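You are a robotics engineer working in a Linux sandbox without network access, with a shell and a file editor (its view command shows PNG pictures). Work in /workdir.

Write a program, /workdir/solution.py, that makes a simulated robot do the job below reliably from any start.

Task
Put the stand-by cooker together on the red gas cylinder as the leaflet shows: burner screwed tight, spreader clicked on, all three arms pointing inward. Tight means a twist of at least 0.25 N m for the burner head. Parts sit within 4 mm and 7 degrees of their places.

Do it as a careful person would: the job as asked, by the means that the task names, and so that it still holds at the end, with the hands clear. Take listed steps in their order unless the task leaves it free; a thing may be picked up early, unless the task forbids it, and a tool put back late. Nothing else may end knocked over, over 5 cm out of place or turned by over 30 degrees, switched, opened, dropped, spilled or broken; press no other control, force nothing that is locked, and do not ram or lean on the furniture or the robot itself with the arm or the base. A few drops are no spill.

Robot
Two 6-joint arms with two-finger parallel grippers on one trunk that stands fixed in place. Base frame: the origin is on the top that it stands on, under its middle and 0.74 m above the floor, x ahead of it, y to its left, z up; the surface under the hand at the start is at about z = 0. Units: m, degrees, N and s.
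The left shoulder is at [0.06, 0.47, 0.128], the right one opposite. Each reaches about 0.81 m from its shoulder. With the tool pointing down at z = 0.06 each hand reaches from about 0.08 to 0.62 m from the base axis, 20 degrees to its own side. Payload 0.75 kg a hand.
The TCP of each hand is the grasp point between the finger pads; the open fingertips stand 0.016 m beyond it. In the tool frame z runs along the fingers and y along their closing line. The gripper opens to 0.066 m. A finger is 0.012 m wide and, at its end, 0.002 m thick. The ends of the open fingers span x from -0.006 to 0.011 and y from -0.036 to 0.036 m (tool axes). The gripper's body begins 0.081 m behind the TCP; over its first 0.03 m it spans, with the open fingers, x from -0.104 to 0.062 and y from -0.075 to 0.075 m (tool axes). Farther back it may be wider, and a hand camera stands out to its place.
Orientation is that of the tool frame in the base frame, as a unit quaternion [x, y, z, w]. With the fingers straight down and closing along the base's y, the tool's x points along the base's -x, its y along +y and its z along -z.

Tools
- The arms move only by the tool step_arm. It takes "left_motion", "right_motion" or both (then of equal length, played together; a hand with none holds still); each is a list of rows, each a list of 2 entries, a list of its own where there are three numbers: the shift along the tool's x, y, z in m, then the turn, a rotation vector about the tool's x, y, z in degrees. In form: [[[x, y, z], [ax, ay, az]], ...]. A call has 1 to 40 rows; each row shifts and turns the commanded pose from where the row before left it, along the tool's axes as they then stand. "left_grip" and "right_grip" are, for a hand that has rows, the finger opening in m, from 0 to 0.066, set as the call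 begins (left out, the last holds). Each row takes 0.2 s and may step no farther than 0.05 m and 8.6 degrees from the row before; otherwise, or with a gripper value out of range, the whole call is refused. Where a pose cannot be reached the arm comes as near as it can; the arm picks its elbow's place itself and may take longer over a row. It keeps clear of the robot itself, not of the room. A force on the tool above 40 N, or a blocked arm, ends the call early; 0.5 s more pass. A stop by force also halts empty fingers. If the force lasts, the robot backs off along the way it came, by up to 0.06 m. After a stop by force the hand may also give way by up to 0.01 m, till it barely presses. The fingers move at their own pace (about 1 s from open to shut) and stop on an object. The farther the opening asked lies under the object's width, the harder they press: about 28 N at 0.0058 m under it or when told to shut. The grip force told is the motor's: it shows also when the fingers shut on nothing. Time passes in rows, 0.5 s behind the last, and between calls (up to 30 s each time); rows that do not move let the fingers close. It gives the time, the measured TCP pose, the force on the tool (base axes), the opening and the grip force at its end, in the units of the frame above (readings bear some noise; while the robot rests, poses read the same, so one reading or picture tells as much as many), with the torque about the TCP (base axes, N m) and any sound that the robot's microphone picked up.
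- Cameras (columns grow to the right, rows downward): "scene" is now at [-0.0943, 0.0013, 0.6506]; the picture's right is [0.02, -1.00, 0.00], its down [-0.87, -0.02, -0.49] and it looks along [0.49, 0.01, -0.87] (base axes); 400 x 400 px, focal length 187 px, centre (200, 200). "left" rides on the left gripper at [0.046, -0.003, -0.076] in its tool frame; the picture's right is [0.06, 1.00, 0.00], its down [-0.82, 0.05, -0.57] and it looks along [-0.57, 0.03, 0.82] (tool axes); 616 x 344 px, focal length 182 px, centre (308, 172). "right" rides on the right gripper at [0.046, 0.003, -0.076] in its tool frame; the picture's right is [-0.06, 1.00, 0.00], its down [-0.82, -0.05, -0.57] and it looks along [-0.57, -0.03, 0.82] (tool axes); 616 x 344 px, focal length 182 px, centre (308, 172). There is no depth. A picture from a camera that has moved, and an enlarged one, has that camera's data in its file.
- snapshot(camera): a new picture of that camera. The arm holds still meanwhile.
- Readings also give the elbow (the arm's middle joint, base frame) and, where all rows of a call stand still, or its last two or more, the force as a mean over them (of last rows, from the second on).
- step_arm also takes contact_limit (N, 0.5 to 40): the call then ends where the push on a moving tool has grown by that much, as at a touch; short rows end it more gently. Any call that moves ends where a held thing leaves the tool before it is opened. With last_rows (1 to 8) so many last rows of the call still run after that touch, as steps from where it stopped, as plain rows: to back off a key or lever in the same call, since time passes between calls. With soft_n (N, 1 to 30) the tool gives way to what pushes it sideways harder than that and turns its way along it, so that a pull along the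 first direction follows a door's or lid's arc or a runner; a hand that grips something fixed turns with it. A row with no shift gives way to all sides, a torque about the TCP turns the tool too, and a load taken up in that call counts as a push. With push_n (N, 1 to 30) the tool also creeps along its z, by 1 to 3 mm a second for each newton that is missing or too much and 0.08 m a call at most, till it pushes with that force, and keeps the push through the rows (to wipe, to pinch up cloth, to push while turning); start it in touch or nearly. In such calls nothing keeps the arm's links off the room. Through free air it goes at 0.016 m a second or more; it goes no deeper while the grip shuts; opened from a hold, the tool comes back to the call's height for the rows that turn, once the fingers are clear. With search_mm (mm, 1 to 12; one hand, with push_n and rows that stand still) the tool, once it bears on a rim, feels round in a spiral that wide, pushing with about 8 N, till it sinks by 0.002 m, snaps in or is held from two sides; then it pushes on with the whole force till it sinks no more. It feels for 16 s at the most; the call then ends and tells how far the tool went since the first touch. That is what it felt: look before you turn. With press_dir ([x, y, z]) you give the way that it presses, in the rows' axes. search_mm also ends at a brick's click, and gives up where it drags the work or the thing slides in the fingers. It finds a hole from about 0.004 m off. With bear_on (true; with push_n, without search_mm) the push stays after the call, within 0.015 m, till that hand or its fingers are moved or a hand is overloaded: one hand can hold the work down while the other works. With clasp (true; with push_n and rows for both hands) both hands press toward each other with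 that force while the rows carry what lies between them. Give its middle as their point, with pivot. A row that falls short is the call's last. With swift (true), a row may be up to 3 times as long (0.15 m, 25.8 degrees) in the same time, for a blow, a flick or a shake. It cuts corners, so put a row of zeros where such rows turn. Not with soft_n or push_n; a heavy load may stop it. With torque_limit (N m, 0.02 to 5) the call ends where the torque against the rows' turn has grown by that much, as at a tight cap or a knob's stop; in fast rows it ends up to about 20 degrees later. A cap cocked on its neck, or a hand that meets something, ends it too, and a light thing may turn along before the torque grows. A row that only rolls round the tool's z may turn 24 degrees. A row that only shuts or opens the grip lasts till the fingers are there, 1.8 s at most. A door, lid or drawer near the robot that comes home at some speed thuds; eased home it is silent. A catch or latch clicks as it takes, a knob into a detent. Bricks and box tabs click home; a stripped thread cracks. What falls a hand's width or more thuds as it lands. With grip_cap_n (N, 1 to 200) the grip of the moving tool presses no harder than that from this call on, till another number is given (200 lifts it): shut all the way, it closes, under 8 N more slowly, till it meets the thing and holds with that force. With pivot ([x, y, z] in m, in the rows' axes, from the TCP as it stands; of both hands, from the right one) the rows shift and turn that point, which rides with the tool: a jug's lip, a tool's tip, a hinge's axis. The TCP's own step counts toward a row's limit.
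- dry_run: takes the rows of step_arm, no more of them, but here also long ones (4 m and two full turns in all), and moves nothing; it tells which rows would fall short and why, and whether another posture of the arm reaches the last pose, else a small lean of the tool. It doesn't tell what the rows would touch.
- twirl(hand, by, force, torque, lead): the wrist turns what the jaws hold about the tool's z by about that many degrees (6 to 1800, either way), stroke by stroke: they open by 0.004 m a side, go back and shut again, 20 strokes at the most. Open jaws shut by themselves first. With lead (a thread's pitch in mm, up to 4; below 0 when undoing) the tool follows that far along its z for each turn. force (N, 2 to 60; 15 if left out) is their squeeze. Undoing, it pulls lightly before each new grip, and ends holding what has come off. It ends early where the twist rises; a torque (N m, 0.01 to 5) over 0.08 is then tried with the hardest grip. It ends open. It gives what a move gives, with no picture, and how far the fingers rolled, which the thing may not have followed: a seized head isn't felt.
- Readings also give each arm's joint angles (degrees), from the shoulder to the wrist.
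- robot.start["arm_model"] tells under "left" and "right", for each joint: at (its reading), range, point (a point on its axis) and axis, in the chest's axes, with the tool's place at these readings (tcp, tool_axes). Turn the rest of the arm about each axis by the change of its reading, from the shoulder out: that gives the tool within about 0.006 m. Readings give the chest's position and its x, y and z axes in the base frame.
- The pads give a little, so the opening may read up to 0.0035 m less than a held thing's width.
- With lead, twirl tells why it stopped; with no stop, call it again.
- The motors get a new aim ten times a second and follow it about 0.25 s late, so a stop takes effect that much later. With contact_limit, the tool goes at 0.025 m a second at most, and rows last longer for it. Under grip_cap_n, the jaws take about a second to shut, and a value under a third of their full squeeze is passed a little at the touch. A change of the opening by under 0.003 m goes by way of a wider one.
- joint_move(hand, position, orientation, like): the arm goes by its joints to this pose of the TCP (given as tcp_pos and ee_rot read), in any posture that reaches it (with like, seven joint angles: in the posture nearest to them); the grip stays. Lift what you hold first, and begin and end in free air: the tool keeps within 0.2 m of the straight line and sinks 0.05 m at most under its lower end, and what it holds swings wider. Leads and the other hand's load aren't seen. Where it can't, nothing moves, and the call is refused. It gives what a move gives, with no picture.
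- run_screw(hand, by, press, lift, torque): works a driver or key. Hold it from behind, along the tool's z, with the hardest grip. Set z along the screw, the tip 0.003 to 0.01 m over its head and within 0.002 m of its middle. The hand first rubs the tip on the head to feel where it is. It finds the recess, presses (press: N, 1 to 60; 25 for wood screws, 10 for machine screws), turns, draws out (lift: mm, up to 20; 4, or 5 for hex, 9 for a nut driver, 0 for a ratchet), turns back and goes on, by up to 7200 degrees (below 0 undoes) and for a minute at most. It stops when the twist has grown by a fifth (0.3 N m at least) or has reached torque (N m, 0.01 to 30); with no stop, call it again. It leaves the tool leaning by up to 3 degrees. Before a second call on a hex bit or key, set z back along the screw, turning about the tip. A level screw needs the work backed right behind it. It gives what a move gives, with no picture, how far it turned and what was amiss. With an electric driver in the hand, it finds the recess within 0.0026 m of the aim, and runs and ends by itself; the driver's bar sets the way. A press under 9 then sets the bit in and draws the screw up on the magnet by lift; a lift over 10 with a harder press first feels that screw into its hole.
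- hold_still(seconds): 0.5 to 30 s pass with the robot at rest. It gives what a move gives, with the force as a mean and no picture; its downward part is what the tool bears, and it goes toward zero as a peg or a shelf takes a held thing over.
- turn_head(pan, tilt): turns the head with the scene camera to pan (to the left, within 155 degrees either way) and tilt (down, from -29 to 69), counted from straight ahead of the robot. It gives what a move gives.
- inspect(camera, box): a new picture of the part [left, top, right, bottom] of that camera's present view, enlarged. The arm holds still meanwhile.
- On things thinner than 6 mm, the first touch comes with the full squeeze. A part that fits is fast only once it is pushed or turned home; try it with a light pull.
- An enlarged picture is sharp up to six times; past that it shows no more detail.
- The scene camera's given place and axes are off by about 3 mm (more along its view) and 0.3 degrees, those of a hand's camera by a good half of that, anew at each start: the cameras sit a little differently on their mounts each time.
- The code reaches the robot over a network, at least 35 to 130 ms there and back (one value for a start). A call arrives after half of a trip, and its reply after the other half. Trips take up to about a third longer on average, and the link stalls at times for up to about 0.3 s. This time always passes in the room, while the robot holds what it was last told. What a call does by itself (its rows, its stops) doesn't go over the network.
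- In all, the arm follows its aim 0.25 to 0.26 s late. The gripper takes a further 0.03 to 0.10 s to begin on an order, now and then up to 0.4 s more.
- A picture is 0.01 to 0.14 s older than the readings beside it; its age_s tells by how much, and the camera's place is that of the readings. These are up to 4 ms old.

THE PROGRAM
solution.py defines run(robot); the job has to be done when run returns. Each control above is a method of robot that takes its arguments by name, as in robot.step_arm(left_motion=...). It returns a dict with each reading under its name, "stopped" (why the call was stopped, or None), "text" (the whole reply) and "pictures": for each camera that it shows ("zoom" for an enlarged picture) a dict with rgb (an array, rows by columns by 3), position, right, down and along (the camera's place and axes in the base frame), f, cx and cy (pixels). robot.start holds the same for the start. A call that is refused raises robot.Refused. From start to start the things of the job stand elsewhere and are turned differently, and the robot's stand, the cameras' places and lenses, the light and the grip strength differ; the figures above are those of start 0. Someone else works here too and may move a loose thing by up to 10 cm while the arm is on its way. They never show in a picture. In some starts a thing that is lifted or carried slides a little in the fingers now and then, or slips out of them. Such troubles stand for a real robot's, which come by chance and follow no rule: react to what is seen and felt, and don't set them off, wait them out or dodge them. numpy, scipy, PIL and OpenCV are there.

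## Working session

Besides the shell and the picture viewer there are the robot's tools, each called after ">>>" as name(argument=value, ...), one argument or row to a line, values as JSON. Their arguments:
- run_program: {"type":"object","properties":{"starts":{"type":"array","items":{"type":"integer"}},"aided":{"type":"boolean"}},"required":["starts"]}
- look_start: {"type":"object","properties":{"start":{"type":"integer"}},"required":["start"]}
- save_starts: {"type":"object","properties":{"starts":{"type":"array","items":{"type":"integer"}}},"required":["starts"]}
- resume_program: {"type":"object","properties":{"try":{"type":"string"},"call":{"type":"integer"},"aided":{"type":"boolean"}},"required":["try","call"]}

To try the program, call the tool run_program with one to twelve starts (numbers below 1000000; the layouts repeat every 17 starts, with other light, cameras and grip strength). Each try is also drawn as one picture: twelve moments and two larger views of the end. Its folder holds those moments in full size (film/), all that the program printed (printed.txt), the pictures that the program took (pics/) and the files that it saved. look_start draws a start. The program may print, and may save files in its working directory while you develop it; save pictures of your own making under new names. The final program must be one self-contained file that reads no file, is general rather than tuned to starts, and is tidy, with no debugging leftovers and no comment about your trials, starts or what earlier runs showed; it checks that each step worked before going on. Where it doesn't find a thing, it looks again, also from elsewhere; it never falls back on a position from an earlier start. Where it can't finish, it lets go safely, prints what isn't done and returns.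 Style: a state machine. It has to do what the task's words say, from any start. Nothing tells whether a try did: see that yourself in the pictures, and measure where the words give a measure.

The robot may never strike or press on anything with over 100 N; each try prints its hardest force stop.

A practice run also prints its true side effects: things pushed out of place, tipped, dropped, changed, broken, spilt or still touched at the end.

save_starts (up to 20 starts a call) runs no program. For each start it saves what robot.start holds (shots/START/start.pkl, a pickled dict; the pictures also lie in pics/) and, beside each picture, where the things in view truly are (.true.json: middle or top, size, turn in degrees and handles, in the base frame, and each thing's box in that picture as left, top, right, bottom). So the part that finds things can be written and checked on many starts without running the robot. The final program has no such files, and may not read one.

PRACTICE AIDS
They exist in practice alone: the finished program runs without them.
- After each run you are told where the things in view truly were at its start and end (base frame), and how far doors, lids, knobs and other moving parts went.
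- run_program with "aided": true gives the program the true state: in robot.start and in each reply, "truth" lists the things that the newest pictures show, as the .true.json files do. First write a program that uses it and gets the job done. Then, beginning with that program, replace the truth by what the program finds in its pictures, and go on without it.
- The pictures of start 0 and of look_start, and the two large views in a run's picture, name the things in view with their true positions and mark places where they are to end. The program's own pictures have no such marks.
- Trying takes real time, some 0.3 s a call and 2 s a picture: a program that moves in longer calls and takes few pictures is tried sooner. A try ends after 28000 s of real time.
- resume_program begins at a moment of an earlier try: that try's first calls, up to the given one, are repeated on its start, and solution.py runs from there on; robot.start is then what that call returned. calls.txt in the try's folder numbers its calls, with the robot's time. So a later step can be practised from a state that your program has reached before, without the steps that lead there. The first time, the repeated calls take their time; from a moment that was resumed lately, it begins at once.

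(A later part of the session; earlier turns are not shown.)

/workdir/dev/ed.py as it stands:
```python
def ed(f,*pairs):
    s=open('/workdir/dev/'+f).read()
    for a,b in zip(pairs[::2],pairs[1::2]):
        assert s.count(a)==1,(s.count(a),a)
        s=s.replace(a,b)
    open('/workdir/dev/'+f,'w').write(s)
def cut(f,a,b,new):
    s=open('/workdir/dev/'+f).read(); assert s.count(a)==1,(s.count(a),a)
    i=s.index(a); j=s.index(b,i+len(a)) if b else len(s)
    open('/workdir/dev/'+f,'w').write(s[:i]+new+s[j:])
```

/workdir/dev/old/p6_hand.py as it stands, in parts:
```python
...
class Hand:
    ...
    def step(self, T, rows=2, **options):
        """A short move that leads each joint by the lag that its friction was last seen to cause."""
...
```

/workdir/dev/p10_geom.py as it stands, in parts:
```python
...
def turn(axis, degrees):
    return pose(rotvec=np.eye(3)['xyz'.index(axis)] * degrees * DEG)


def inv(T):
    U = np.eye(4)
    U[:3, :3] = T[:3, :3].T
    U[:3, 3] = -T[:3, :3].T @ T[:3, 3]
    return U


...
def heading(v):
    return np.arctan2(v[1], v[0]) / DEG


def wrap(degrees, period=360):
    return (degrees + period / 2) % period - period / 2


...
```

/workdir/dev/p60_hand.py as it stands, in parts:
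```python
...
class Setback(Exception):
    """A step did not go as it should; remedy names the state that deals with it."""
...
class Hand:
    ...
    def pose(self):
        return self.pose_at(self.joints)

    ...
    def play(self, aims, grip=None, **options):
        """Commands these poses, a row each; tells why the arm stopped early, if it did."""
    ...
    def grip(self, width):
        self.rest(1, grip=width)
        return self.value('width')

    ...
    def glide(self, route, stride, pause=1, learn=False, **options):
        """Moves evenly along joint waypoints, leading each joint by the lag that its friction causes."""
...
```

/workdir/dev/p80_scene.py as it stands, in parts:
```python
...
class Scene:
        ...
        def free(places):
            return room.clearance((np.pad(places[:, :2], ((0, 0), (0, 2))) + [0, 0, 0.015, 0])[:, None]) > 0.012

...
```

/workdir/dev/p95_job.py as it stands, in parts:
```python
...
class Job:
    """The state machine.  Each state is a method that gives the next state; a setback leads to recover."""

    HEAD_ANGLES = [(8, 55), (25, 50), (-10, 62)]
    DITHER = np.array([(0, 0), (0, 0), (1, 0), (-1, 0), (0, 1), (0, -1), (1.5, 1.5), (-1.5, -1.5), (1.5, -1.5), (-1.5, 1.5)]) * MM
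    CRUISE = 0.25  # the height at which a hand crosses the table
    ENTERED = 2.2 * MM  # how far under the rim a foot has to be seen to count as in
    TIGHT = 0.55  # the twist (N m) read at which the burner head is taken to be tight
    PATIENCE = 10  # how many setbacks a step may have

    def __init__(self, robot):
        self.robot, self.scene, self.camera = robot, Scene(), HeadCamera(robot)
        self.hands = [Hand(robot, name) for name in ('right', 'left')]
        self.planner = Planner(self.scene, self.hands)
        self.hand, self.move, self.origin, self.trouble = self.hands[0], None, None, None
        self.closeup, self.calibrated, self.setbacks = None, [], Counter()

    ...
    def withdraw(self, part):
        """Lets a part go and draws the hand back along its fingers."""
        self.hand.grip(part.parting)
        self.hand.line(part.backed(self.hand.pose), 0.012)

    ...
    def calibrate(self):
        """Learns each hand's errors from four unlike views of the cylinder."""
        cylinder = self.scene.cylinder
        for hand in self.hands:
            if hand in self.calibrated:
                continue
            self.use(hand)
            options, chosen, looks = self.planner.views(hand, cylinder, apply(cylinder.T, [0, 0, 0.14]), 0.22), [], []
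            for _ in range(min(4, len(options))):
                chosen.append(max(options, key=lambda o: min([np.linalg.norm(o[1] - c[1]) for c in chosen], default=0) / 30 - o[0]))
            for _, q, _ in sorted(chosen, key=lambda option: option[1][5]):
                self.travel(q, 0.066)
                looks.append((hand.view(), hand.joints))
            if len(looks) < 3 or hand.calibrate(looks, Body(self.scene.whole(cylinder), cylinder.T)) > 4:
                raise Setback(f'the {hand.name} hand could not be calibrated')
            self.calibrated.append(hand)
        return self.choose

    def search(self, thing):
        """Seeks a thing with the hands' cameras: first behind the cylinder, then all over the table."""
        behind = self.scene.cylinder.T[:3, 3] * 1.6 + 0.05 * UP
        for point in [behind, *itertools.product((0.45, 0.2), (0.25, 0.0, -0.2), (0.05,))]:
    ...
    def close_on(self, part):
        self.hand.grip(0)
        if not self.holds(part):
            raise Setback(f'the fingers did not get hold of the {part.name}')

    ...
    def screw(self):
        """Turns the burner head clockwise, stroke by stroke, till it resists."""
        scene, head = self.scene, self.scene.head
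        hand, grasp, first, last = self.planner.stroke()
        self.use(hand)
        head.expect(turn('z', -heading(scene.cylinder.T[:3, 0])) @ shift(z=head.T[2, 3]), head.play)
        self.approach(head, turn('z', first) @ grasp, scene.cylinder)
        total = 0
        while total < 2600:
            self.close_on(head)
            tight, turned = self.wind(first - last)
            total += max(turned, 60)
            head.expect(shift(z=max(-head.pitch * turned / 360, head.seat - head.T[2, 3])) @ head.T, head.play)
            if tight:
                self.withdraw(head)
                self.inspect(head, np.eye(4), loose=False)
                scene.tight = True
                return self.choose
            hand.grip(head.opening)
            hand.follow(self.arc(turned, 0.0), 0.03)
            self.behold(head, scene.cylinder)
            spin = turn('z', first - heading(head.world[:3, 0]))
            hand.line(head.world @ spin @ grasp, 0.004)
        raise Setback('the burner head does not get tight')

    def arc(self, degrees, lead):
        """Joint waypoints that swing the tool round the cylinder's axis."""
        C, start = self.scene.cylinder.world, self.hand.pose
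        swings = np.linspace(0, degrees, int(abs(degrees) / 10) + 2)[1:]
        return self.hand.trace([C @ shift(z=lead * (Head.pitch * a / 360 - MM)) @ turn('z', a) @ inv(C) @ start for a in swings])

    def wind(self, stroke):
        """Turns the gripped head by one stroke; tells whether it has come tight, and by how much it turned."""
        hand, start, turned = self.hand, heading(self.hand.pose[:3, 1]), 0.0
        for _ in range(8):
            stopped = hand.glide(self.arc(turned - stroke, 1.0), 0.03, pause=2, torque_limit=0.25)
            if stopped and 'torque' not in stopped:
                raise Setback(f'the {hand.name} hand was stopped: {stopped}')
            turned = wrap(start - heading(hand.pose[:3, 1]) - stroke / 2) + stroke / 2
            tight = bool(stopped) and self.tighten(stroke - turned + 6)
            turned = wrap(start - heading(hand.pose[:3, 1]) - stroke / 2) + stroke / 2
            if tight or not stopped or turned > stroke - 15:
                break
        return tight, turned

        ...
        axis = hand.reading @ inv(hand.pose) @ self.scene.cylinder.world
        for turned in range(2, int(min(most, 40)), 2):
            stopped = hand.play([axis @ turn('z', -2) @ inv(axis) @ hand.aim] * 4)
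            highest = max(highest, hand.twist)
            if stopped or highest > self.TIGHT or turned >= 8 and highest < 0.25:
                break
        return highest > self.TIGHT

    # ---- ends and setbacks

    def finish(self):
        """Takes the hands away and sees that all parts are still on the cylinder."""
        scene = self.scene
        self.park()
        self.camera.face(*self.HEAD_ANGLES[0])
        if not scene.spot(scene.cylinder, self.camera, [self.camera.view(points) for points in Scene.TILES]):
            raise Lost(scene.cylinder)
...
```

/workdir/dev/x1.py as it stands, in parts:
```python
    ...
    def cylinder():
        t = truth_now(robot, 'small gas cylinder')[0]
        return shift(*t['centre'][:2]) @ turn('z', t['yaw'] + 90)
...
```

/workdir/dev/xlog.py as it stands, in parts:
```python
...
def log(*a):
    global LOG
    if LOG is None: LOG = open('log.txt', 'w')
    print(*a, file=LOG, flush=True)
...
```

```bash
cd /workdir/runs; grep -n -E 'SWIVEL' 03[78]_*/log.txt | cut -c1-120; grep -n -E 'sight cyl|== (wind|tighten|screw)' 038_start309/log.txt | sed -E 's/ +/ /g' | cut -c1-120 | head -24; n=$(grep -n '^== tighten' 038_start309/log.txt | head -1 | cut -d: -f1); sed -n "$((n-6)),$((n+34))p" 038_start309/log.txt | grep -v -E '^ +J |sweep' | sed -E 's/ +/ /g' | cut -c1-210
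```

```text
037_start276/log.txt:517:  SWIVEL [ 0.3 -1.3 -0.6  0.  -0.3  4.2]
037_start276/log.txt:721:  SWIVEL [-0.3  1.3 -1.   0.5  0.3  0. ]
037_start284/log.txt:667:  SWIVEL [-2.   0.2  0.8 -0.5  0.2  2.7]
038_start303/log.txt:428:  SWIVEL [ 0.1 -1.3 -1.3 -0.  -0.  -0.5]
038_start304/log.txt:686:  SWIVEL [ 1.   1.3 -1.4 -0.  -0.5  1.3]
038_start306/log.txt:809:  SWIVEL [-0.1 -0.4 -0.2 -0.4 -0.5  1.9]
038_start309/log.txt:461:  SWIVEL [ -0.8   0.9   0.4   0.    0.1 -16.2]
038_start310/log.txt:451:  SWIVEL [ 1.5  0.4  0.5 -0.  -0.7  0.8]
123: sight cylinder [415.5 29.2 -0.1 -0. -0.5 -1. ] moved [-0.2 -0.7 -0.1] v017
193: sight cylinder [415.5 28.7 -0.2 -0.6 -0.3 -0.8] moved [-0. -1.6 -0.5] v026
222: sight cylinder [415.6 33.8 0.3 0.5 -0.3 -2.2] moved [0.1 5.1 0.5] v032
256: sight cylinder [414.9 33.5 1. 0.5 -0.2 -2.2] moved [-0.7 -0.5 -0.2] v038
260:== screw #138 t=296 real=701
265: sight cylinder [417.1 28.7 0.4 -0.2 -0.5 -1.1] moved [ 2.2 -4.8 -0.7] v040
275:== wind #146 t=316 real=717
285:== wind #152 t=330 real=732
295:== wind #158 t=344 real=744
305:== wind #164 t=358 real=760
315:== wind #170 t=374 real=775
325:== wind #176 t=387 real=787
335:== wind #182 t=402 real=801
345:== wind #188 t=417 real=817
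355:== wind #194 t=432 real=834
365:== wind #200 t=446 real=848
375:== wind #206 t=463 real=867
385:== wind #212 t=476 real=884
395:== wind #218 t=491 real=902
405:== wind #224 t=506 real=923
415:== wind #230 t=522 real=947
418:== tighten #231 t=524 real=959
445:== wind #255 t=561 real=1014
448:== tighten #256 t=562 real=1016
 #229 l step5 t=520 p=[411.5 28.4 210.6] F=[ 8.6 -14.5 3.5] tw=0.02 r=58.8 w=65.7 
 #230 l step1 {'left_grip': 0} t=522 p=[411.4 29.4 211.5] F=[ 2.6 -3.8 0.3] tw=-0.04 r=58.7 w=51.2 
== wind #230 t=522 real=947
 #231 l step18 {'torque_limit': 0.25} t=524 p=[412.2 31.4 211. ] F=[ 1.6 -0.2 0.4] tw=-0.06 r=0.6 w=51.2 stopped in row 10 (left hand): the torque grew by the amount asked; the commanded pose is now the measure
== tighten #231 t=524 real=959
 #232 l step4 t=526 p=[412.3 31.4 211. ] F=[-0.6 -1.1 -1. ] tw=0.25 r=0.4 w=51.0 
 #233 l step4 t=527 p=[411.8 31.8 211.3] F=[-4.2 3.6 0.3] tw=0.17 r=-2.4 w=51.0 
 #234 l step4 t=529 p=[411.8 32. 211.4] F=[-5.5 6. -0.2] tw=0.30 r=-4.2 w=50.7 
 #235 l step4 t=530 p=[411.9 32.1 211.4] F=[-6.3 6.4 -0.2] tw=0.39 r=-6.0 w=50.7 
 #236 l step4 t=532 p=[411.9 32.4 211.8] F=[-6.9 6.9 0.8] tw=0.34 r=-8.9 w=50.6 
 #237 l step4 t=533 p=[411.9 32.4 211.9] F=[-8.1 7.9 0.2] tw=0.34 r=-11.3 w=50.6 
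 #238 l step4 t=534 p=[412.1 32.7 212. ] F=[-8.9 9. 0.1] tw=0.31 r=-13.8 w=50.1 
 #239 l step4 t=536 p=[413. 33. 211.7] F=[-3.3 3.6 -0.2] tw=0.37 r=-16.3 w=50.1 
 #240 l step4 t=537 p=[413. 33.3 211.8] F=[-8.3 7.3 -0.9] tw=0.35 r=-18.1 w=50.1 
 #241 l step4 t=539 p=[413.4 34. 211.7] F=[-8.9 8.7 -1. ] tw=0.38 r=-20.8 w=50.1 
 #242 l step4 t=540 p=[414.3 34. 211.7] F=[-9.4 10.2 -0.9] tw=0.36 r=-23.1 w=50.1 
 #243 l step4 t=542 p=[415.1 34.3 211.9] F=[-5.5 5.4 -0.1] tw=0.38 r=-25.5 w=50.1 
 #244 l step4 t=543 p=[415.3 34.6 212. ] F=[-8.2 8.2 -0.9] tw=0.38 r=-27.4 w=50.0 
 #245 l step4 t=544 p=[415.2 34.7 211.7] F=[-6.6 6.7 -3.1] tw=0.39 r=-29.6 w=50.0 
 #246 l step4 t=546 p=[415. 35.1 211.6] F=[-9. 8.1 -2.2] tw=0.38 r=-32.0 w=50.0 
 #247 l step4 t=547 p=[415.1 35.6 211.8] F=[-8.5 9.3 -3. ] tw=0.37 r=-34.0 w=50.0 
 #248 l step4 t=549 p=[416.3 35.6 211.7] F=[-9.9 11.1 -3.1] tw=0.35 r=-36.5 w=50.1 
 #249 l step4 t=550 p=[417.2 35.6 211.7] F=[-9.2 10.6 -2.5] tw=0.38 r=-38.4 w=50.1 
 #250 l step4 t=552 p=[417.7 35.8 211.9] F=[-9.2 9.2 -0.6] tw=0.46 r=-40.1 w=50.1 
 #251 l step1 {'left_grip': 0.066} t=553 p=[415.7 33.3 212.6] F=[-3. 3.7 -1.7] tw=0.00 r=-43.0 w=66.2 
 #252 l step17 t=557 p=[410.6 31.1 210.4] F=[-7.1 11. -3.5] tw=-0.05 r=57.0 w=66.2 
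 refine ['cyli [ 2.2 2.8 -0.1 -0.4 0.5 -1.3]'] cy3 sh74 he70 so16 so8 v057
 #254 l step6 t=559 p=[415.2 33.1 213.1] F=[-5.6 10.6 -4.6] tw=-0.06 r=58.0 w=66.2 
 #255 l step1 {'left_grip': 0} t=561 p=[415.4 33.2 212.8] F=[-3.6 5.6 -0.1] tw=-0.05 r=58.1 w=51.0 
== wind #255 t=561 real=1014
 #256 l step18 {'torque_limit': 0.25} t=562 p=[415.3 33.8 212.8] F=[-4.4 10.5 -6.3] tw=-0.29 r=56.6 w=51.1 stopped in row 3 (left hand): the torque grew by the amount asked; the commanded pose is now the measur
== tighten #256 t=562 real=1016
 #257 l step4 t=563 p=[415.2 33.8 212.7] F=[ 4.8 -10.1 9. ] tw=0.08 r=56.8 w=51.1 
 #258 l step4 t=565 p=[415.4 33.9 212.5] F=[ 3.5 -6.7 5.4] tw=0.25 r=56.4 w=51.0 
 #259 l step4 t=566 p=[416.1 34.2 212.5] F=[ 4.3 -10.7 7.3] tw=0.38 r=55.3 w=50.8 
 #260 l step4 t=568 p=[416.7 34. 212.4] F=[ 7. -11.6 7.7] tw=0.33 r=53.0 w=50.5 
```

```bash
cd /workdir/runs; cat > ../dev/t_tight.py <<'E'
import glob,re,sys
for d in sorted(sum((glob.glob(f'/workdir/runs/{p}_*') for p in sys.argv[1:]),[])):
    L=open(d+'/log.txt').read().split('\n'); free=[]; S=[]; mode=None; q=None
    for l in L:
        if l.startswith('== '): 
            mode=l.split()[1]
            if mode=='tighten': S.append([])
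        m=re.search(r'step(\d+) (.*)t=\d+ p=.*F=\[(.*)\] tw=(\S+) r=(\S+) w=(\S+)(.*)',l)
        if m and mode=='wind' and 'torque_limit' in m[2] and 'stopped' not in m[7]: free.append(float(m[4]))
        if m and mode=='tighten':
            if m[1]=='4' and not m[2].strip(): F=list(map(float,m[3].split())); S[-1].append((float(m[4]),float(m[5]),(F[0]**2+F[1]**2)**.5,F[2]))
            else: mode=None
    print(d[-12:],f'free {min(free,default=0):.2f}..{max(free,default=0):.2f} n{len(free)}',' || '.join(' '.join(f'{t*100:.0f}' for t,*_ in s)+f' (r{s[0][1]-s[-1][1]:.0f} F{s[-1][2]:.0f} z{s[-1][3]:.0f})' for s in S if s))
E
python3 ../dev/t_tight.py 035 037 038
```

```text
035_start224 free -0.01..0.17 n12 9 21 27 29 35 40 38 26 29 31 47 49 58 (r22 F12 z5)
035_start256 free 0.04..0.11 n8 -8 23 46 58 (r2 F7 z0)
035_start257 free 0.03..0.09 n8 2 27 49 57 (r3 F9 z6)
035_start259 free 0.02..0.11 n8 -7 21 34 40 44 51 53 59 (r-10 F7 z-5)
035_start262 free 0.03..0.09 n8 -0 27 54 56 (r2 F2 z-2)
035_start264 free 0.03..0.09 n8 -6 23 48 55 (r2 F11 z-4) || -22 11 41 52 62 (r2 F1 z1)
035_start265 free 0.04..0.07 n8 8 35 50 59 (r3 F3 z1)
035_start266 free 0.02..0.08 n8 -0 27 52 67 (r2 F5 z4)
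035_start267 free 0.03..0.07 n8 -5 21 48 59 (r2 F4 z3)
035_start268 free 0.04..0.11 n8 -8 21 48 56 (r2 F5 z5)
035_start270 free 0.03..0.09 n8 2 26 53 53 62 (r4 F3 z-0)
035_start271 free 0.02..0.07 n8 9 33 35 45 52 55 (r7 F2 z0)
037_start257 free 0.03..0.09 n8 9 31 46 55 63 (r5 F7 z6)
037_start265 free 0.02..0.11 n8 -7 20 47 56 (r2 F2 z1)
037_start272 free 0.03..0.09 n8 1 27 41 38 29 29 41 52 61 (r12 F5 z-4)
037_start273 free 0.02..0.12 n8 5 29 49 53 56 (r4 F2 z0)
037_start275 free -0.03..0.21 n12 5 29 34 42 55 59 (r7 F9 z8)
037_start276 free 0.01..0.07 n8 4 27 35 43 57 (r-5 F2 z2)
037_start278 free -0.00..0.09 n8 6 17 28 27 38 40 43 43 56 (r-13 F3 z-0)
037_start279 free 0.06..0.10 n8 10 33 45 50 54 63 (r6 F1 z1)
037_start283 free 0.04..0.10 n8 11 38 50 57 (r3 F5 z5)
037_start284 free 0.02..0.07 n8 -2 28 46 44 54 60 (r6 F7 z5)
037_start287 free -0.03..0.11 n8 -2 28 49 55 (r3 F2 z1)
037_start288 free -0.01..0.09 n8 -9 18 51 55 60 (r5 F10 z-1)
038_start300 free 0.04..0.09 n8 -1 31 49 56 (r3 F5 z3)
038_start301 free 0.03..0.09 n8 13 36 48 55 (r3 F6 z-0)
038_start302 free 0.05..0.10 n8 2 28 42 49 55 (r5 F7 z4)
038_start303 free 0.03..0.10 n8 -2 25 44 54 55 (r4 F10 z0)
038_start304 free 0.03..0.14 n8 1 30 41 43 52 55 (r7 F4 z0)
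038_start305 free 0.01..0.07 n8 -20 14 48 59 (r1 F8 z-2)
038_start306 free 0.03..0.12 n8 -11 15 35 37 48 56 (r6 F1 z1)
038_start307 free 0.03..0.10 n8 -7 29 44 53 60 (r4 F1 z-0)
038_start308 free 0.03..0.08 n8 -13 25 44 60 (r2 F5 z3)
038_start309 free -0.07..0.20 n14 25 17 30 39 34 34 31 37 35 38 36 38 38 39 38 37 35 38 46 (r40 F13 z-1) || 8 25 38 33 39 48 60 (r8 F14 z6)
038_start310 free 0.03..0.12 n8 1 27 49 48 63 (r-4 F1 z1)
038_start311 free 0.02..0.11 n8 -3 23 33 19 26 29 40 50 55 56 (r14 F4 z3)
```

```bash
cd /workdir/dev; python3 - <<'E'
from ed import *
ed('p95_job.py','''    TIGHT = 0.55  # the twist (N m) read at which the burner head is taken to be tight
''','''    RESISTS, TIGHT = 0.28, 0.55  # the twists (N m) read when the burner head begins to resist, and when it is well tight
''','''        total = 0
        while total < 2600:
            self.close_on(head)
            tight, turned = self.wind(first - last)
''','''        total, wanted = 0, self.TIGHT
        while total < 2600:
            self.close_on(head)
            twist, turned = self.wind(first - last, wanted)
''','''            if tight:
                self.withdraw(head)''','''            if twist > wanted:
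                self.withdraw(head)''','''                return self.choose
            hand.grip(head.opening)
''','''                return self.choose
            # If the twist rises no further, grip after grip, the cylinder is turning along and less has to do.
            wanted = max((wanted if turned < 60 else self.TIGHT) - 0.08 * (twist > self.RESISTS), 0.35)
            hand.grip(head.opening)
''')
cut('p95_job.py','    def wind(self, stroke):','    # ---- ends and setbacks','''    def wind(self, stroke, wanted):
        """Turns the gripped head by one stroke, or till it resists; gives the twist that it met and the angle turned."""
        hand, start = self.hand, heading(self.hand.pose[:3, 1])

        def turned():
            return wrap(start - heading(hand.pose[:3, 1]) - stroke / 2) + stroke / 2

        for _ in range(8):
            stopped = hand.glide(self.arc(turned() - stroke, 1.0), 0.03, pause=2, torque_limit=0.25)
            if stopped and 'torque' not in stopped:
                raise Setback(f'the {hand.name} hand was stopped: {stopped}')
            twist = self.tighten(wanted, stroke - turned() + 6) if stopped else 0.0
            if twist > self.RESISTS or not stopped or turned() > stroke - 15:
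                break
        return twist, turned()

    def tighten(self, wanted, most):
        """Turns on in small steps, by so many degrees at most, till the twist is as wanted; gives the highest one."""
        hand, highest, strained = self.hand, 0.0, 0
        axis = hand.reading @ inv(hand.pose) @ self.scene.cylinder.world
        for turned in range(2, int(most), 2):
            stopped = hand.play([axis @ turn('z', -2) @ inv(axis) @ hand.aim] * 4)
            highest = max(highest, hand.twist)
            strained += highest > self.RESISTS
            if stopped or highest > wanted or strained >= 6 or turned >= 10 and not strained:
                break
        return highest

''')
E
sed -n '/    def screw/,/    def arc/p' p95_job.py; cat ed.py
```

```text
    def screw(self):
        """Turns the burner head clockwise, stroke by stroke, till it resists."""
        scene, head = self.scene, self.scene.head
        hand, grasp, first, last = self.planner.stroke()
        self.use(hand)
        head.expect(turn('z', -heading(scene.cylinder.T[:3, 0])) @ shift(z=head.T[2, 3]), head.play)
        self.approach(head, turn('z', first) @ grasp, scene.cylinder)
        total, wanted = 0, self.TIGHT
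        while total < 2600:
            self.close_on(head)
            twist, turned = self.wind(first - last, wanted)
            total += max(turned, 60)
            head.expect(shift(z=max(-head.pitch * turned / 360, head.seat - head.T[2, 3])) @ head.T, head.play)
            if twist > wanted:
                self.withdraw(head)
                self.inspect(head, np.eye(4), loose=False)
                scene.tight = True
                return self.choose
            # If the twist rises no further, grip after grip, the cylinder is turning along and less has to do.
            wanted = max((wanted if turned < 60 else self.TIGHT) - 0.08 * (twist > self.RESISTS), 0.35)
            hand.grip(head.opening)
            hand.follow(self.arc(turned, 0.0), 0.03)
            self.behold(head, scene.cylinder)
            spin = turn('z', first - heading(head.world[:3, 0]))
            hand.line(head.world @ spin @ grasp, 0.004)
        raise Setback('the burner head does not get tight')

    def arc(self, degrees, lead):
def ed(f,*pairs):
    s=open('/workdir/dev/'+f).read()
    for a,b in zip(pairs[::2],pairs[1::2]):
        assert s.count(a)==1,(s.count(a),a)
        s=s.replace(a,b)
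    open('/workdir/dev/'+f,'w').write(s)
def cut(f,a,b,new):
    s=open('/workdir/dev/'+f).read(); assert s.count(a)==1,(s.count(a),a)
    i=s.index(a); j=s.index(b,i+len(a)) if b else len(s)
    open('/workdir/dev/'+f,'w').write(s[:i]+new+s[j:])
```

```bash
cd /workdir; ls; ls dev; ls runs | tail -5; cat dev/build.sh; wc -l dev/p*.py
```

```text
dev
pics
runs
shots
solution.py
start0
all.py
base.py
build.sh
e1.py
e2.py
e3.py
e4.py
e5.py
ed.py
h0.py
lg.sh
mates.py
mont.py
old
p10_geom.py
p20_shape.py
p30_parts.py
p40_fit.py
p50_kin.py
p60_hand.py
p70_plan.py
p80_scene.py
p90_moves.py
p95_job.py
plot.py
pm.py
snap.py
t1.py
t2.py
t_abs.py
t_abs2.py
t_bias.py
t_det.py
t_det2.py
t_det3.py
t_det4.py
t_drop.py
t_h1.py
t_h2.py
t_h3.py
t_hole.py
t_lag.py
t_lag2.py
t_lag3.py
t_lag4.py
t_lag5.py
t_leaf.py
t_leaf2.py
t_leaf3.py
t_leaf4.py
t_lie.py
t_mate.py
t_peck.py
t_plan.py
t_rand.py
t_reach.py
t_s2.py
t_s3.py
t_s4.py
t_s5.py
t_slide.py
t_so.py
t_so2.py
t_stat.py
t_tight.py
t_tray.py
t_tray2.py
t_tune.py
t_tune2.py
t_tune3.py
t_v.py
t_w2.py
t_w3.py
t_w4.py
t_wide.py
tp.sh
util.py
vs.py
x0.py
x1.py
x2.py
x3.py
x4.py
x5.py
x6.py
xlog.py
xres.py
038_start307
038_start308
038_start309
038_start310
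038_start311
#!/bin/bash
cd /workdir; cat dev/p[0-9]*_*.py "$@" > solution.py; python3 -c "import ast;ast.parse(open('solution.py').read())"
    97 dev/p10_geom.py
   174 dev/p20_shape.py
    89 dev/p30_parts.py
   326 dev/p40_fit.py
    60 dev/p50_kin.py
   267 dev/p60_hand.py
    85 dev/p70_plan.py
   441 dev/p80_scene.py
   176 dev/p90_moves.py
   487 dev/p95_job.py
     9 dev/plot.py
    13 dev/pm.py
  2224 total
```

```bash
cd /workdir; cat dev/p95_job.py
```

```text
# ---------------------------------------------------------------------------- the job

class Job:
    """The state machine.  Each state is a method that gives the next state; a setback leads to recover."""

    HEAD_ANGLES = [(8, 55), (25, 50), (-10, 62)]
    DITHER = np.array([(0, 0), (0, 0), (1, 0), (-1, 0), (0, 1), (0, -1), (1.5, 1.5), (-1.5, -1.5), (1.5, -1.5), (-1.5, 1.5)]) * MM
    CRUISE = 0.25  # the height at which a hand crosses the table
    ENTERED = 2.2 * MM  # how far under the rim a foot has to be seen to count as in
    RESISTS, TIGHT = 0.28, 0.55  # the twists (N m) read when the burner head begins to resist, and when it is well tight
    PATIENCE = 10  # how many setbacks a step may have

    def __init__(self, robot):
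        self.robot, self.scene, self.camera = robot, Scene(), HeadCamera(robot)
        self.hands = [Hand(robot, name) for name in ('right', 'left')]
        self.planner = Planner(self.scene, self.hands)
        self.hand, self.move, self.origin, self.trouble = self.hands[0], None, None, None
        self.closeup, self.calibrated, self.setbacks = None, [], Counter()

    def run(self):
        state = self.survey
        while state:
            try:
                state = state()
            except (Setback, self.robot.Refused) as trouble:
                print(f'{state.__name__}: {trouble}')
                self.trouble, step = trouble, (self.undone + [None])[0]
                self.setbacks[step] += 1
                if self.setbacks[step] > self.PATIENCE:
                    state = None if state == self.give_up else self.give_up
                else:
                    state = getattr(self, getattr(trouble, 'remedy', 'recover'))
        print('Not done: ' + ', '.join(self.undone) if self.undone else 'The cooker is put together.')

    @property
    def undone(self):
        scene = self.scene
        steps = [('wind shield on the stud', scene.shield in scene.mounted), ('burner head on the stud', scene.head in scene.mounted),
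                 ('burner head screwed tight', scene.tight), ('flame spreader clicked on', scene.spreader in scene.mounted)]
        steps += [(f'arm {k + 1} in its socket', k < sum(arm in scene.mounted for arm in scene.arms)) for k in range(3)]
        return [name for name, done in steps if not done]

    # ---- getting about

    def travel(self, goal, grip=None):
        """Takes the working hand, with what it holds, through free air to a posture; to a low one it comes from above."""
        hand, room = self.hand, self.scene.room()
        carried = [np.pad(apply(part.T, part.shape.skin), ((0, 0), (0, 1))) for part in self.scene.held if part.parent is hand.body]
        balls = np.vstack([hand_balls(max(hand.value('width'), grip or 0)), *carried])

        def clearance(q):
            return room.clearance(hand.balls_at(q, balls))

        stops, end = [hand.joints, goal], hand.pose_at(goal)
        over = hand.joints_near(shift(z=self.CRUISE - end[2, 3]) @ end)
        if end[2, 3] + 0.06 < self.CRUISE < hand.pose[2, 3] + 0.02 and np.isfinite(strain(over)) and clearance(over[None])[0] > 0.02:
            stops.insert(1, over)
        route = [q for start, stop in zip(stops, stops[1:]) for q in find_route(start, stop, clearance)]
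        if hand.adrift:
            hand.resync()
        hand.follow(route, grip=grip)

    def park(self):
        if not self.hand.parked:
            self.travel(Hand.PARK)
            self.hand.parked = True

    def use(self, hand):
        if hand is not self.hand:
            self.park()
            self.hand = hand

    def withdraw(self, part):
        """Lets a part go and draws the hand back along its fingers."""
        self.hand.grip(part.parting)
        self.hand.line(part.backed(self.hand.pose), 0.012)

    # ---- finding things

    def survey(self):
        """Seeks all loose things with the head's camera."""
        scene = self.scene
        for hand in self.hands:
            self.use(hand)
            self.park()
        for angles in self.HEAD_ANGLES:
            self.camera.face(*angles)
            tiles = [self.camera.view(points) for points in Scene.TILES]
            scene.spot(scene.leaflet, self.camera, [self.camera.whole])
            found = scene.spot(scene.cylinder, self.camera, tiles)
            if found:
                self.camera.correct(scene.cylinder)
            scene.spot(scene.tray, self.camera, [self.camera.whole])
            scene.spot(scene.holder, self.camera, tiles[::-1])
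            for part in scene.parts:
                if part.parent is None and not (part.strayed and not part.known and scene.recall(part, self.camera)):
                    scene.spot(part, self.camera, tiles)
            if found and scene.holder.known and scene.leaflet.known:
                break
        if not found:
            raise Lost(scene.cylinder)
        for part in scene.parts:
            if part.parent is scene.cylinder and scene.seated(part, loose=True):
                scene.mount(part)
        return self.calibrate

    def calibrate(self):
        """Learns each hand's errors from four unlike views of the cylinder."""
        cylinder = self.scene.cylinder
        for hand in self.hands:
            if hand in self.calibrated:
                continue
            self.use(hand)
            options, chosen, looks = self.planner.views(hand, cylinder, apply(cylinder.T, [0, 0, 0.14]), 0.22), [], []
            for _ in range(min(4, len(options))):
                chosen.append(max(options, key=lambda o: min([np.linalg.norm(o[1] - c[1]) for c in chosen], default=0) / 30 - o[0]))
            for _, q, _ in sorted(chosen, key=lambda option: option[1][5]):
                self.travel(q, 0.066)
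                looks.append((hand.view(), hand.joints))
            if len(looks) < 3 or hand.calibrate(looks, Body(self.scene.whole(cylinder), cylinder.T)) > 4:
                raise Setback(f'the {hand.name} hand could not be calibrated')
            self.calibrated.append(hand)
        return self.choose

    def search(self, thing):
        """Seeks a thing with the hands' cameras: first behind the cylinder, then all over the table."""
        behind = self.scene.cylinder.T[:3, 3] * 1.6 + 0.05 * UP
        for point in [behind, *itertools.product((0.45, 0.2), (0.25, 0.0, -0.2), (0.05,))]:
            options = [(o[0] + 3 * (1 - o[2][2]), (hand, o[1])) for hand in self.hands for o in self.planner.views(hand, thing, np.array(point), 0.26)]
            if options:
                hand, q = cheapest(options, '')
                self.use(hand)
                self.travel(q)
                if self.scene.spot(thing, hand, [hand.view(point + around(0.14, 0.14)), hand.view()]):
                    return
        raise Setback(f'the {thing.name} was not found')

    # ---- the steps

    def choose(self):
        """Goes to the leaflet's first step that isn't done."""
        scene = self.scene
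        if scene.held:
            return self.carry
        if scene.head in scene.mounted and not scene.tight:
            return self.screw
        loose = [part for part in scene.parts if part not in scene.mounted]
        if not loose:
            return self.finish
        for part in loose if loose[0] in scene.arms else loose[:1]:
            if not part.located:
                self.search(part.chain[-1])
            if part.parent is scene.cylinder and part.crown and (part in scene.arms or not part.pressed):
                self.move = self.planner.pressing(part)
                return self.press
        self.move = self.planner.arm_move() if loose[0] in scene.arms else self.planner.move(loose[0])
        return self.pick

    def approach(self, part, grasp, focus):
        """Brings the open fingers round a part; focus is the part, or the thing that it sits on."""
        hand, planned = self.hand, part.poised
        self.travel(hand.joints_near(part.backed(planned @ grasp)), part.opening)
        self.scene.sight(hand, focus)
        if gap(planned, part.poised)[1] > 12:
            raise Turned(f'the {part.name} lies otherwise than planned for')
        hand.line(part.backed(part.poised @ grasp), 0.012)
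        for back in (0.022, 0.0):
            hand.line(part.poised @ grasp @ shift(z=-back), 0.006)
            self.behold(part, focus)
        for _ in range(2):
            if gap(hand.pose, part.poised @ grasp)[0] > 2 * MM:
                hand.centre(np.zeros(3), (part.poised @ grasp)[:3, 3], 1.0 * MM, tries=3)
                self.behold(part, focus)
        if (inv(hand.pose) @ part.poised @ grasp)[2, 3] > 3.5 * MM:
            raise Setback(f'the fingers are held up beside the {part.name}')

    def behold(self, part, focus):
        """Checks from close by where a part is."""
        view = self.hand.view(margin(apply(part.world, part.shape.corners), 0.025 if focus is not part else 0.008))
        matches = self.scene.refine([view], {focus: (2, np.minimum(focus.sway, 1.0) + 0.3)}, (2, 1.2, 0.8, 0.5))
        if max(matches.values()) < 0.4:
            raise Lost(focus)
        if matches[part] < 0.25:
            raise Lost(part)

    def close_on(self, part):
        self.hand.grip(0)
        if not self.holds(part):
            raise Setback(f'the fingers did not get hold of the {part.name}')

    def pick(self):
        hand, part, spin, grasp, _ = self.move
        self.use(hand)
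        self.approach(part, spin @ grasp, part.chain[-1])
        self.close_on(part)
        self.origin, part.pressed = (part.parent, part.world), False
        off = inv(hand.pose) @ part.world @ spin @ grasp
        part.place(hand.pose @ pose(off[:3, 3] * [1, 0, 1], rotvec(off) * [0, 1, 0]) @ inv(grasp), hand.body)
        if part in self.scene.mounted:
            self.scene.mounted.remove(part)
        return self.lift

    def lift(self):
        """Raises the part in stages; an arm is put back if it slides in the fingers or takes the holder along."""
        (hand, part), (base, origin), start = self.move[:2], self.origin, self.hand.pose
        up = base.world[:3, 2] if base else UP
        for height in part.lifts:
            hand.line(pose(height * up) @ start, 0.008)
            view = self.gauge()
            risen = (part.world - origin)[:3, 3] @ up
            slid = base and (hand.pose - start)[:3, 3] @ up - risen > 0.01 and risen < 0.042
            if slid or base is self.scene.holder and self.scene.hoisted(view, height):
                hand.line(pose(-max(risen, 0) * up) @ hand.pose, 0.005)
                part.place(origin, base)
                self.withdraw(part)
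                raise Setback(f'the {part.name} slid in the fingers' if slid else 'the holder came up with the arm')
        return self.carry

    def holds(self, part):
        return part.widths[0] < self.hand.value('width') < part.widths[1]

    def gauge(self):
        """Checks that the part is in the fingers, and how; gives the view."""
        hand, part = self.move[:2]
        if not self.holds(part):
            raise Setback(f'the {part.name} is no longer held')
        view = hand.view(margin(apply(part.world, part.shape.corners), part.slide))
        if self.scene.gauge(view, part, self.move.grasp) < 0.3:
            raise Setback(f'the {part.name} is not seen in the fingers')
        return view

    def holding_at(self, height):
        """The tool pose that has the held part over its place, with its foot at a height on the cylinder."""
        return self.scene.cylinder.world @ self.move.place @ shift(z=height) @ inv(self.move.part.T)

    def carry(self):
        self.use(self.move.hand)
        self.move = self.planner.onward(self.move)
        if self.move.place is None:
            return self.lay
        self.travel(self.planner.lookout(self.move))
        self.scene.sight(self.hand, self.scene.cylinder)
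        self.travel(self.hand.joints_near(self.holding_at(self.move.part.entry + HOVER)))
        self.gauge()
        return self.mate

    @property
    def foot(self):
        """Where the held part's foot is, counted from its place and from the cylinder's bottom."""
        return (inv(self.scene.cylinder.world @ self.move.place) @ self.move.part.world)[:3, 3]

    def look(self):
        """Measures the held part against the cylinder; gives its foot."""
        hand, part, scene = self.hand, self.move.part, self.scene
        mouth, socket = apply(scene.cylinder.world @ self.move.place, [[0, 0, part.entry]]), scene.socket_at(self.move.place)
        overview, self.closeup = hand.view(margin(apply(part.world, part.shape.corners), 0.04)), hand.view(margin(mouth, 0.03))
        by_socket = part in scene.arms and self.closeup.holds(self.closeup.project(mouth), 40).all()
        if by_socket:
            scene.pinpoint(self.closeup, socket)
        matches = scene.refine([overview, self.closeup], {part: (0.5, 0.5), scene.cylinder: (1.0, 0.2)})
        if matches.pop(part) < 0.3:
            raise Setback(f'the {part.name} has moved in the fingers')
        if max(matches.values()) < 0.25 or by_socket and matches[socket] < 0.5:
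            raise Lost(scene.cylinder)
        return self.foot

    def align(self, spot):
        """Brings the held part's foot a little over a spot, onto the line along which it will sink."""
        hand, part = self.move[:2]
        for _ in range(4):
            sinking, height = hand.slopes(part.T[:3, 3])[1], np.clip(self.foot[2] - part.entry, 4 * MM, 6 * MM)
            target = apply(self.scene.cylinder.world @ self.move.place, [*spot, part.entry]) + sinking / sinking[2] * height
            miss = target - part.world[:3, 3]
            if np.linalg.norm(miss[:2]) < 0.5 * MM and abs(miss[2]) < 1.5 * MM:
                return
            hand.centre(part.T[:3, 3], target, 0.3 * MM)
            self.look()

    def peck(self):
        """Dips the held part, anew if it seems to be on its way in; gives how deep its foot has entered."""
        hand, part = self.move[:2]
        for beyond in (4.5 * MM, 6.5 * MM):
            hand.dip(part.T[:3, 3], self.foot[2] - part.entry + beyond)
            depth = part.entry - self.look()[2]
            if not 0.5 * MM < depth < self.ENTERED:
                break
        return depth

    def mate(self):
        """Sets the part on with light pecks, till it is seen to have entered."""
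        hand, part = self.move[:2]
        hand.snapped, error = False, np.zeros(2)
        for offset in self.DITHER:
            hand.line(self.holding_at(part.entry + 0.0075), 0.006)
            self.look()
            self.align(offset + error)
            depth = self.peck()
            if depth >= self.ENTERED:
                return self.click if part is self.scene.spreader else self.lower
            # A foot that seems to have stopped above the rim lies farther from the camera than it seems.
            sight = self.foot - (inv(self.scene.cylinder.world @ self.move.place) @ self.closeup.camera)[:3, 3]
            error = 0.8 * sight[:2] / min(sight[2], -0.7 * np.linalg.norm(sight)) * np.clip(-depth - 0.3 * MM, 0, 2 * MM)
            hand.line(shift(z=0.0075) @ hand.pose, 0.006)
            self.gauge()
        raise Setback(f'the {part.name} would not go in')

    def lower(self):
        """Lowers the part that has entered, a little at a time."""
        hand, part, stalls = self.hand, self.move.part, 0
        while stalls < 4:
            before = self.foot[2]
            if np.linalg.norm(self.foot[:2]) > 3.5 * MM:
                raise Setback(f'the {part.name} has gone down beside its place')
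            if part in self.scene.arms and before < part.entry - 0.014 and not self.scene.sheathed(self.closeup, part):
                raise Lost(self.scene.cylinder)
            if before < part.release + (2 + stalls) * MM:
                return self.release
            hand.glide(hand.straight(self.holding_at(max(before - 0.009, part.release - MM))), 0.003, pause=3)
            stalls += before - self.look()[2] < 2 * MM
        raise Setback(f'the {part.name} sticks on its way down')

    def push(self):
        """Pushes straight down: a spreader ever harder till it is heard to snap, an arm just lightly."""
        hand, part = self.move[:2]
        for force in (14, 19, 25) if part is self.scene.spreader else (8,):
            if not hand.snapped:
                hand.rest(12, push_n=force, press_dir=(-UP @ hand.pose[:3, :3]).tolist())
        if part is self.scene.spreader:
            self.scene.clicked = hand.snapped

    def click(self):
        self.push()
        return self.release

    def press(self):
        """Pushes a part that sits in its place, but isn't home, down with the shut fingertips."""
        hand, part, _, grasp, _ = self.move
        self.use(hand)
        self.travel(hand.joints_near(part.backed(part.poised @ grasp)), part.parting)
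        self.scene.sight(hand, self.scene.cylinder)
        hand.grip(0)
        over = shift(z=0.012) @ part.poised @ grasp
        hand.line(over, 0.008)
        hand.centre(np.zeros(3), over[:3, 3], MM, tries=4)
        hand.snapped, part.pressed = False, True
        self.push()
        hand.line(part.backed(hand.pose), 0.012)
        hand.grip(part.parting)
        return self.check

    def release(self):
        part, place = self.move.part, self.move.place
        height = min((inv(self.scene.cylinder.world) @ part.world)[2, 3], part.release)
        part.place(self.scene.cylinder.world @ place @ shift(z=height if part is self.scene.head else part.seat), self.scene.cylinder)
        self.withdraw(part)
        return self.check

    def inspect(self, part, place, loose):
        """Sees that a part sits in its place."""
        hand, scene = self.hand, self.scene
        scene.sight(hand, scene.cylinder)
        if scene.fathom(hand.view(margin(apply(part.world, part.shape.corners), 0.015)), part, place) < 0.9 * part.sure:
            raise Lost(part)
        if not scene.seated(part, loose):
            raise Setback(f'the {part.name} does not sit right')
        scene.mount(part)

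    def check(self):
        self.inspect(self.move.part, self.move.place, loose=True)
        return self.choose

    def lay(self):
        """Lays down a part that can't go to its place as it is held; this counts as a setback."""
        self.put_down()
        raise Laid(f'the {self.move.part.name} has to be taken anew')

    def put_down(self):
        hand, part = self.move[:2]
        self.use(hand)
        tool = self.planner.laying(hand, part)
        self.travel(hand.joints_for(shift(z=0.06) @ tool))
        hand.glide(hand.straight(tool), 0.004, pause=3)
        self.scene.lose(part)
        hand.grip(part.opening)
        hand.follow(hand.straight(shift(z=0.06) @ tool), 0.01)

    def screw(self):
        """Turns the burner head clockwise, stroke by stroke, till it resists."""
        scene, head = self.scene, self.scene.head
        hand, grasp, first, last = self.planner.stroke()
        self.use(hand)
        head.expect(turn('z', -heading(scene.cylinder.T[:3, 0])) @ shift(z=head.T[2, 3]), head.play)
        self.approach(head, turn('z', first) @ grasp, scene.cylinder)
        total, wanted = 0, self.TIGHT
        while total < 2600:
            self.close_on(head)
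            twist, turned = self.wind(first - last, wanted)
            total += max(turned, 60)
            head.expect(shift(z=max(-head.pitch * turned / 360, head.seat - head.T[2, 3])) @ head.T, head.play)
            if twist > wanted:
                self.withdraw(head)
                self.inspect(head, np.eye(4), loose=False)
                scene.tight = True
                return self.choose
            # If the twist rises no further, grip after grip, the cylinder is turning along and less has to do.
            wanted = max((wanted if turned < 60 else self.TIGHT) - 0.08 * (twist > self.RESISTS), 0.35)
            hand.grip(head.opening)
            hand.follow(self.arc(turned, 0.0), 0.03)
            self.behold(head, scene.cylinder)
            spin = turn('z', first - heading(head.world[:3, 0]))
            hand.line(head.world @ spin @ grasp, 0.004)
        raise Setback('the burner head does not get tight')

    def arc(self, degrees, lead):
        """Joint waypoints that swing the tool round the cylinder's axis."""
        C, start = self.scene.cylinder.world, self.hand.pose
        swings = np.linspace(0, degrees, int(abs(degrees) / 10) + 2)[1:]
        return self.hand.trace([C @ shift(z=lead * (Head.pitch * a / 360 - MM)) @ turn('z', a) @ inv(C) @ start for a in swings])

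    def wind(self, stroke, wanted):
        """Turns the gripped head by one stroke, or till it resists; gives the twist that it met and the angle turned."""
        hand, start = self.hand, heading(self.hand.pose[:3, 1])

        def turned():
            return wrap(start - heading(hand.pose[:3, 1]) - stroke / 2) + stroke / 2

        for _ in range(8):
            stopped = hand.glide(self.arc(turned() - stroke, 1.0), 0.03, pause=2, torque_limit=0.25)
            if stopped and 'torque' not in stopped:
                raise Setback(f'the {hand.name} hand was stopped: {stopped}')
            twist = self.tighten(wanted, stroke - turned() + 6) if stopped else 0.0
            if twist > self.RESISTS or not stopped or turned() > stroke - 15:
                break
        return twist, turned()

    def tighten(self, wanted, most):
        """Turns on in small steps, by so many degrees at most, till the twist is as wanted; gives the highest one."""
        hand, highest, strained = self.hand, 0.0, 0
        axis = hand.reading @ inv(hand.pose) @ self.scene.cylinder.world
        for turned in range(2, int(most), 2):
            stopped = hand.play([axis @ turn('z', -2) @ inv(axis) @ hand.aim] * 4)
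            highest = max(highest, hand.twist)
            strained += highest > self.RESISTS
            if stopped or highest > wanted or strained >= 6 or turned >= 10 and not strained:
                break
        return highest

    # ---- ends and setbacks

    def finish(self):
        """Takes the hands away and sees that all parts are still on the cylinder."""
        scene = self.scene
        self.park()
        self.camera.face(*self.HEAD_ANGLES[0])
        if not scene.spot(scene.cylinder, self.camera, [self.camera.view(points) for points in Scene.TILES]):
            raise Lost(scene.cylinder)
        view = self.camera.view(margin(apply(scene.cylinder.world, scene.whole(scene.cylinder).corners), 0.01))
        matches = scene.refine([view], {scene.cylinder: (2, 1)})
        for part in (scene.shield, scene.spreader, *scene.arms):
            if matches[part] < 0.4:
                raise Lost(part)

    def recover(self):
        """Gets the hand clear, with its part if it still has it, and looks at everything anew."""
        hand, scene = self.hand, self.scene
        self.planner.shunned.append(hand.pose)
        if isinstance(self.trouble, Lost):
            scene.lose(self.trouble.thing)
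        carried = [part for part in scene.held if part.parent is hand.body]
        if carried and not self.holds(carried[0]):
            scene.lose(carried.pop())
        if hand.pose[2, 3] < 0.3 and not hand.parked:
            if not carried:
                hand.grip(min(0.066, max(hand.value('width') + 0.012, 0.02)))
            clear = shift(z=0.045) @ hand.pose if carried else hand.pose @ shift(z=-0.06)
            hand.glide(hand.straight(clear), 0.01, pause=3)
        return self.survey

    def give_up(self):
        self.recover()
        if self.scene.held:
            self.put_down()
        self.park()


def run(robot):
    Job(robot).run()
```

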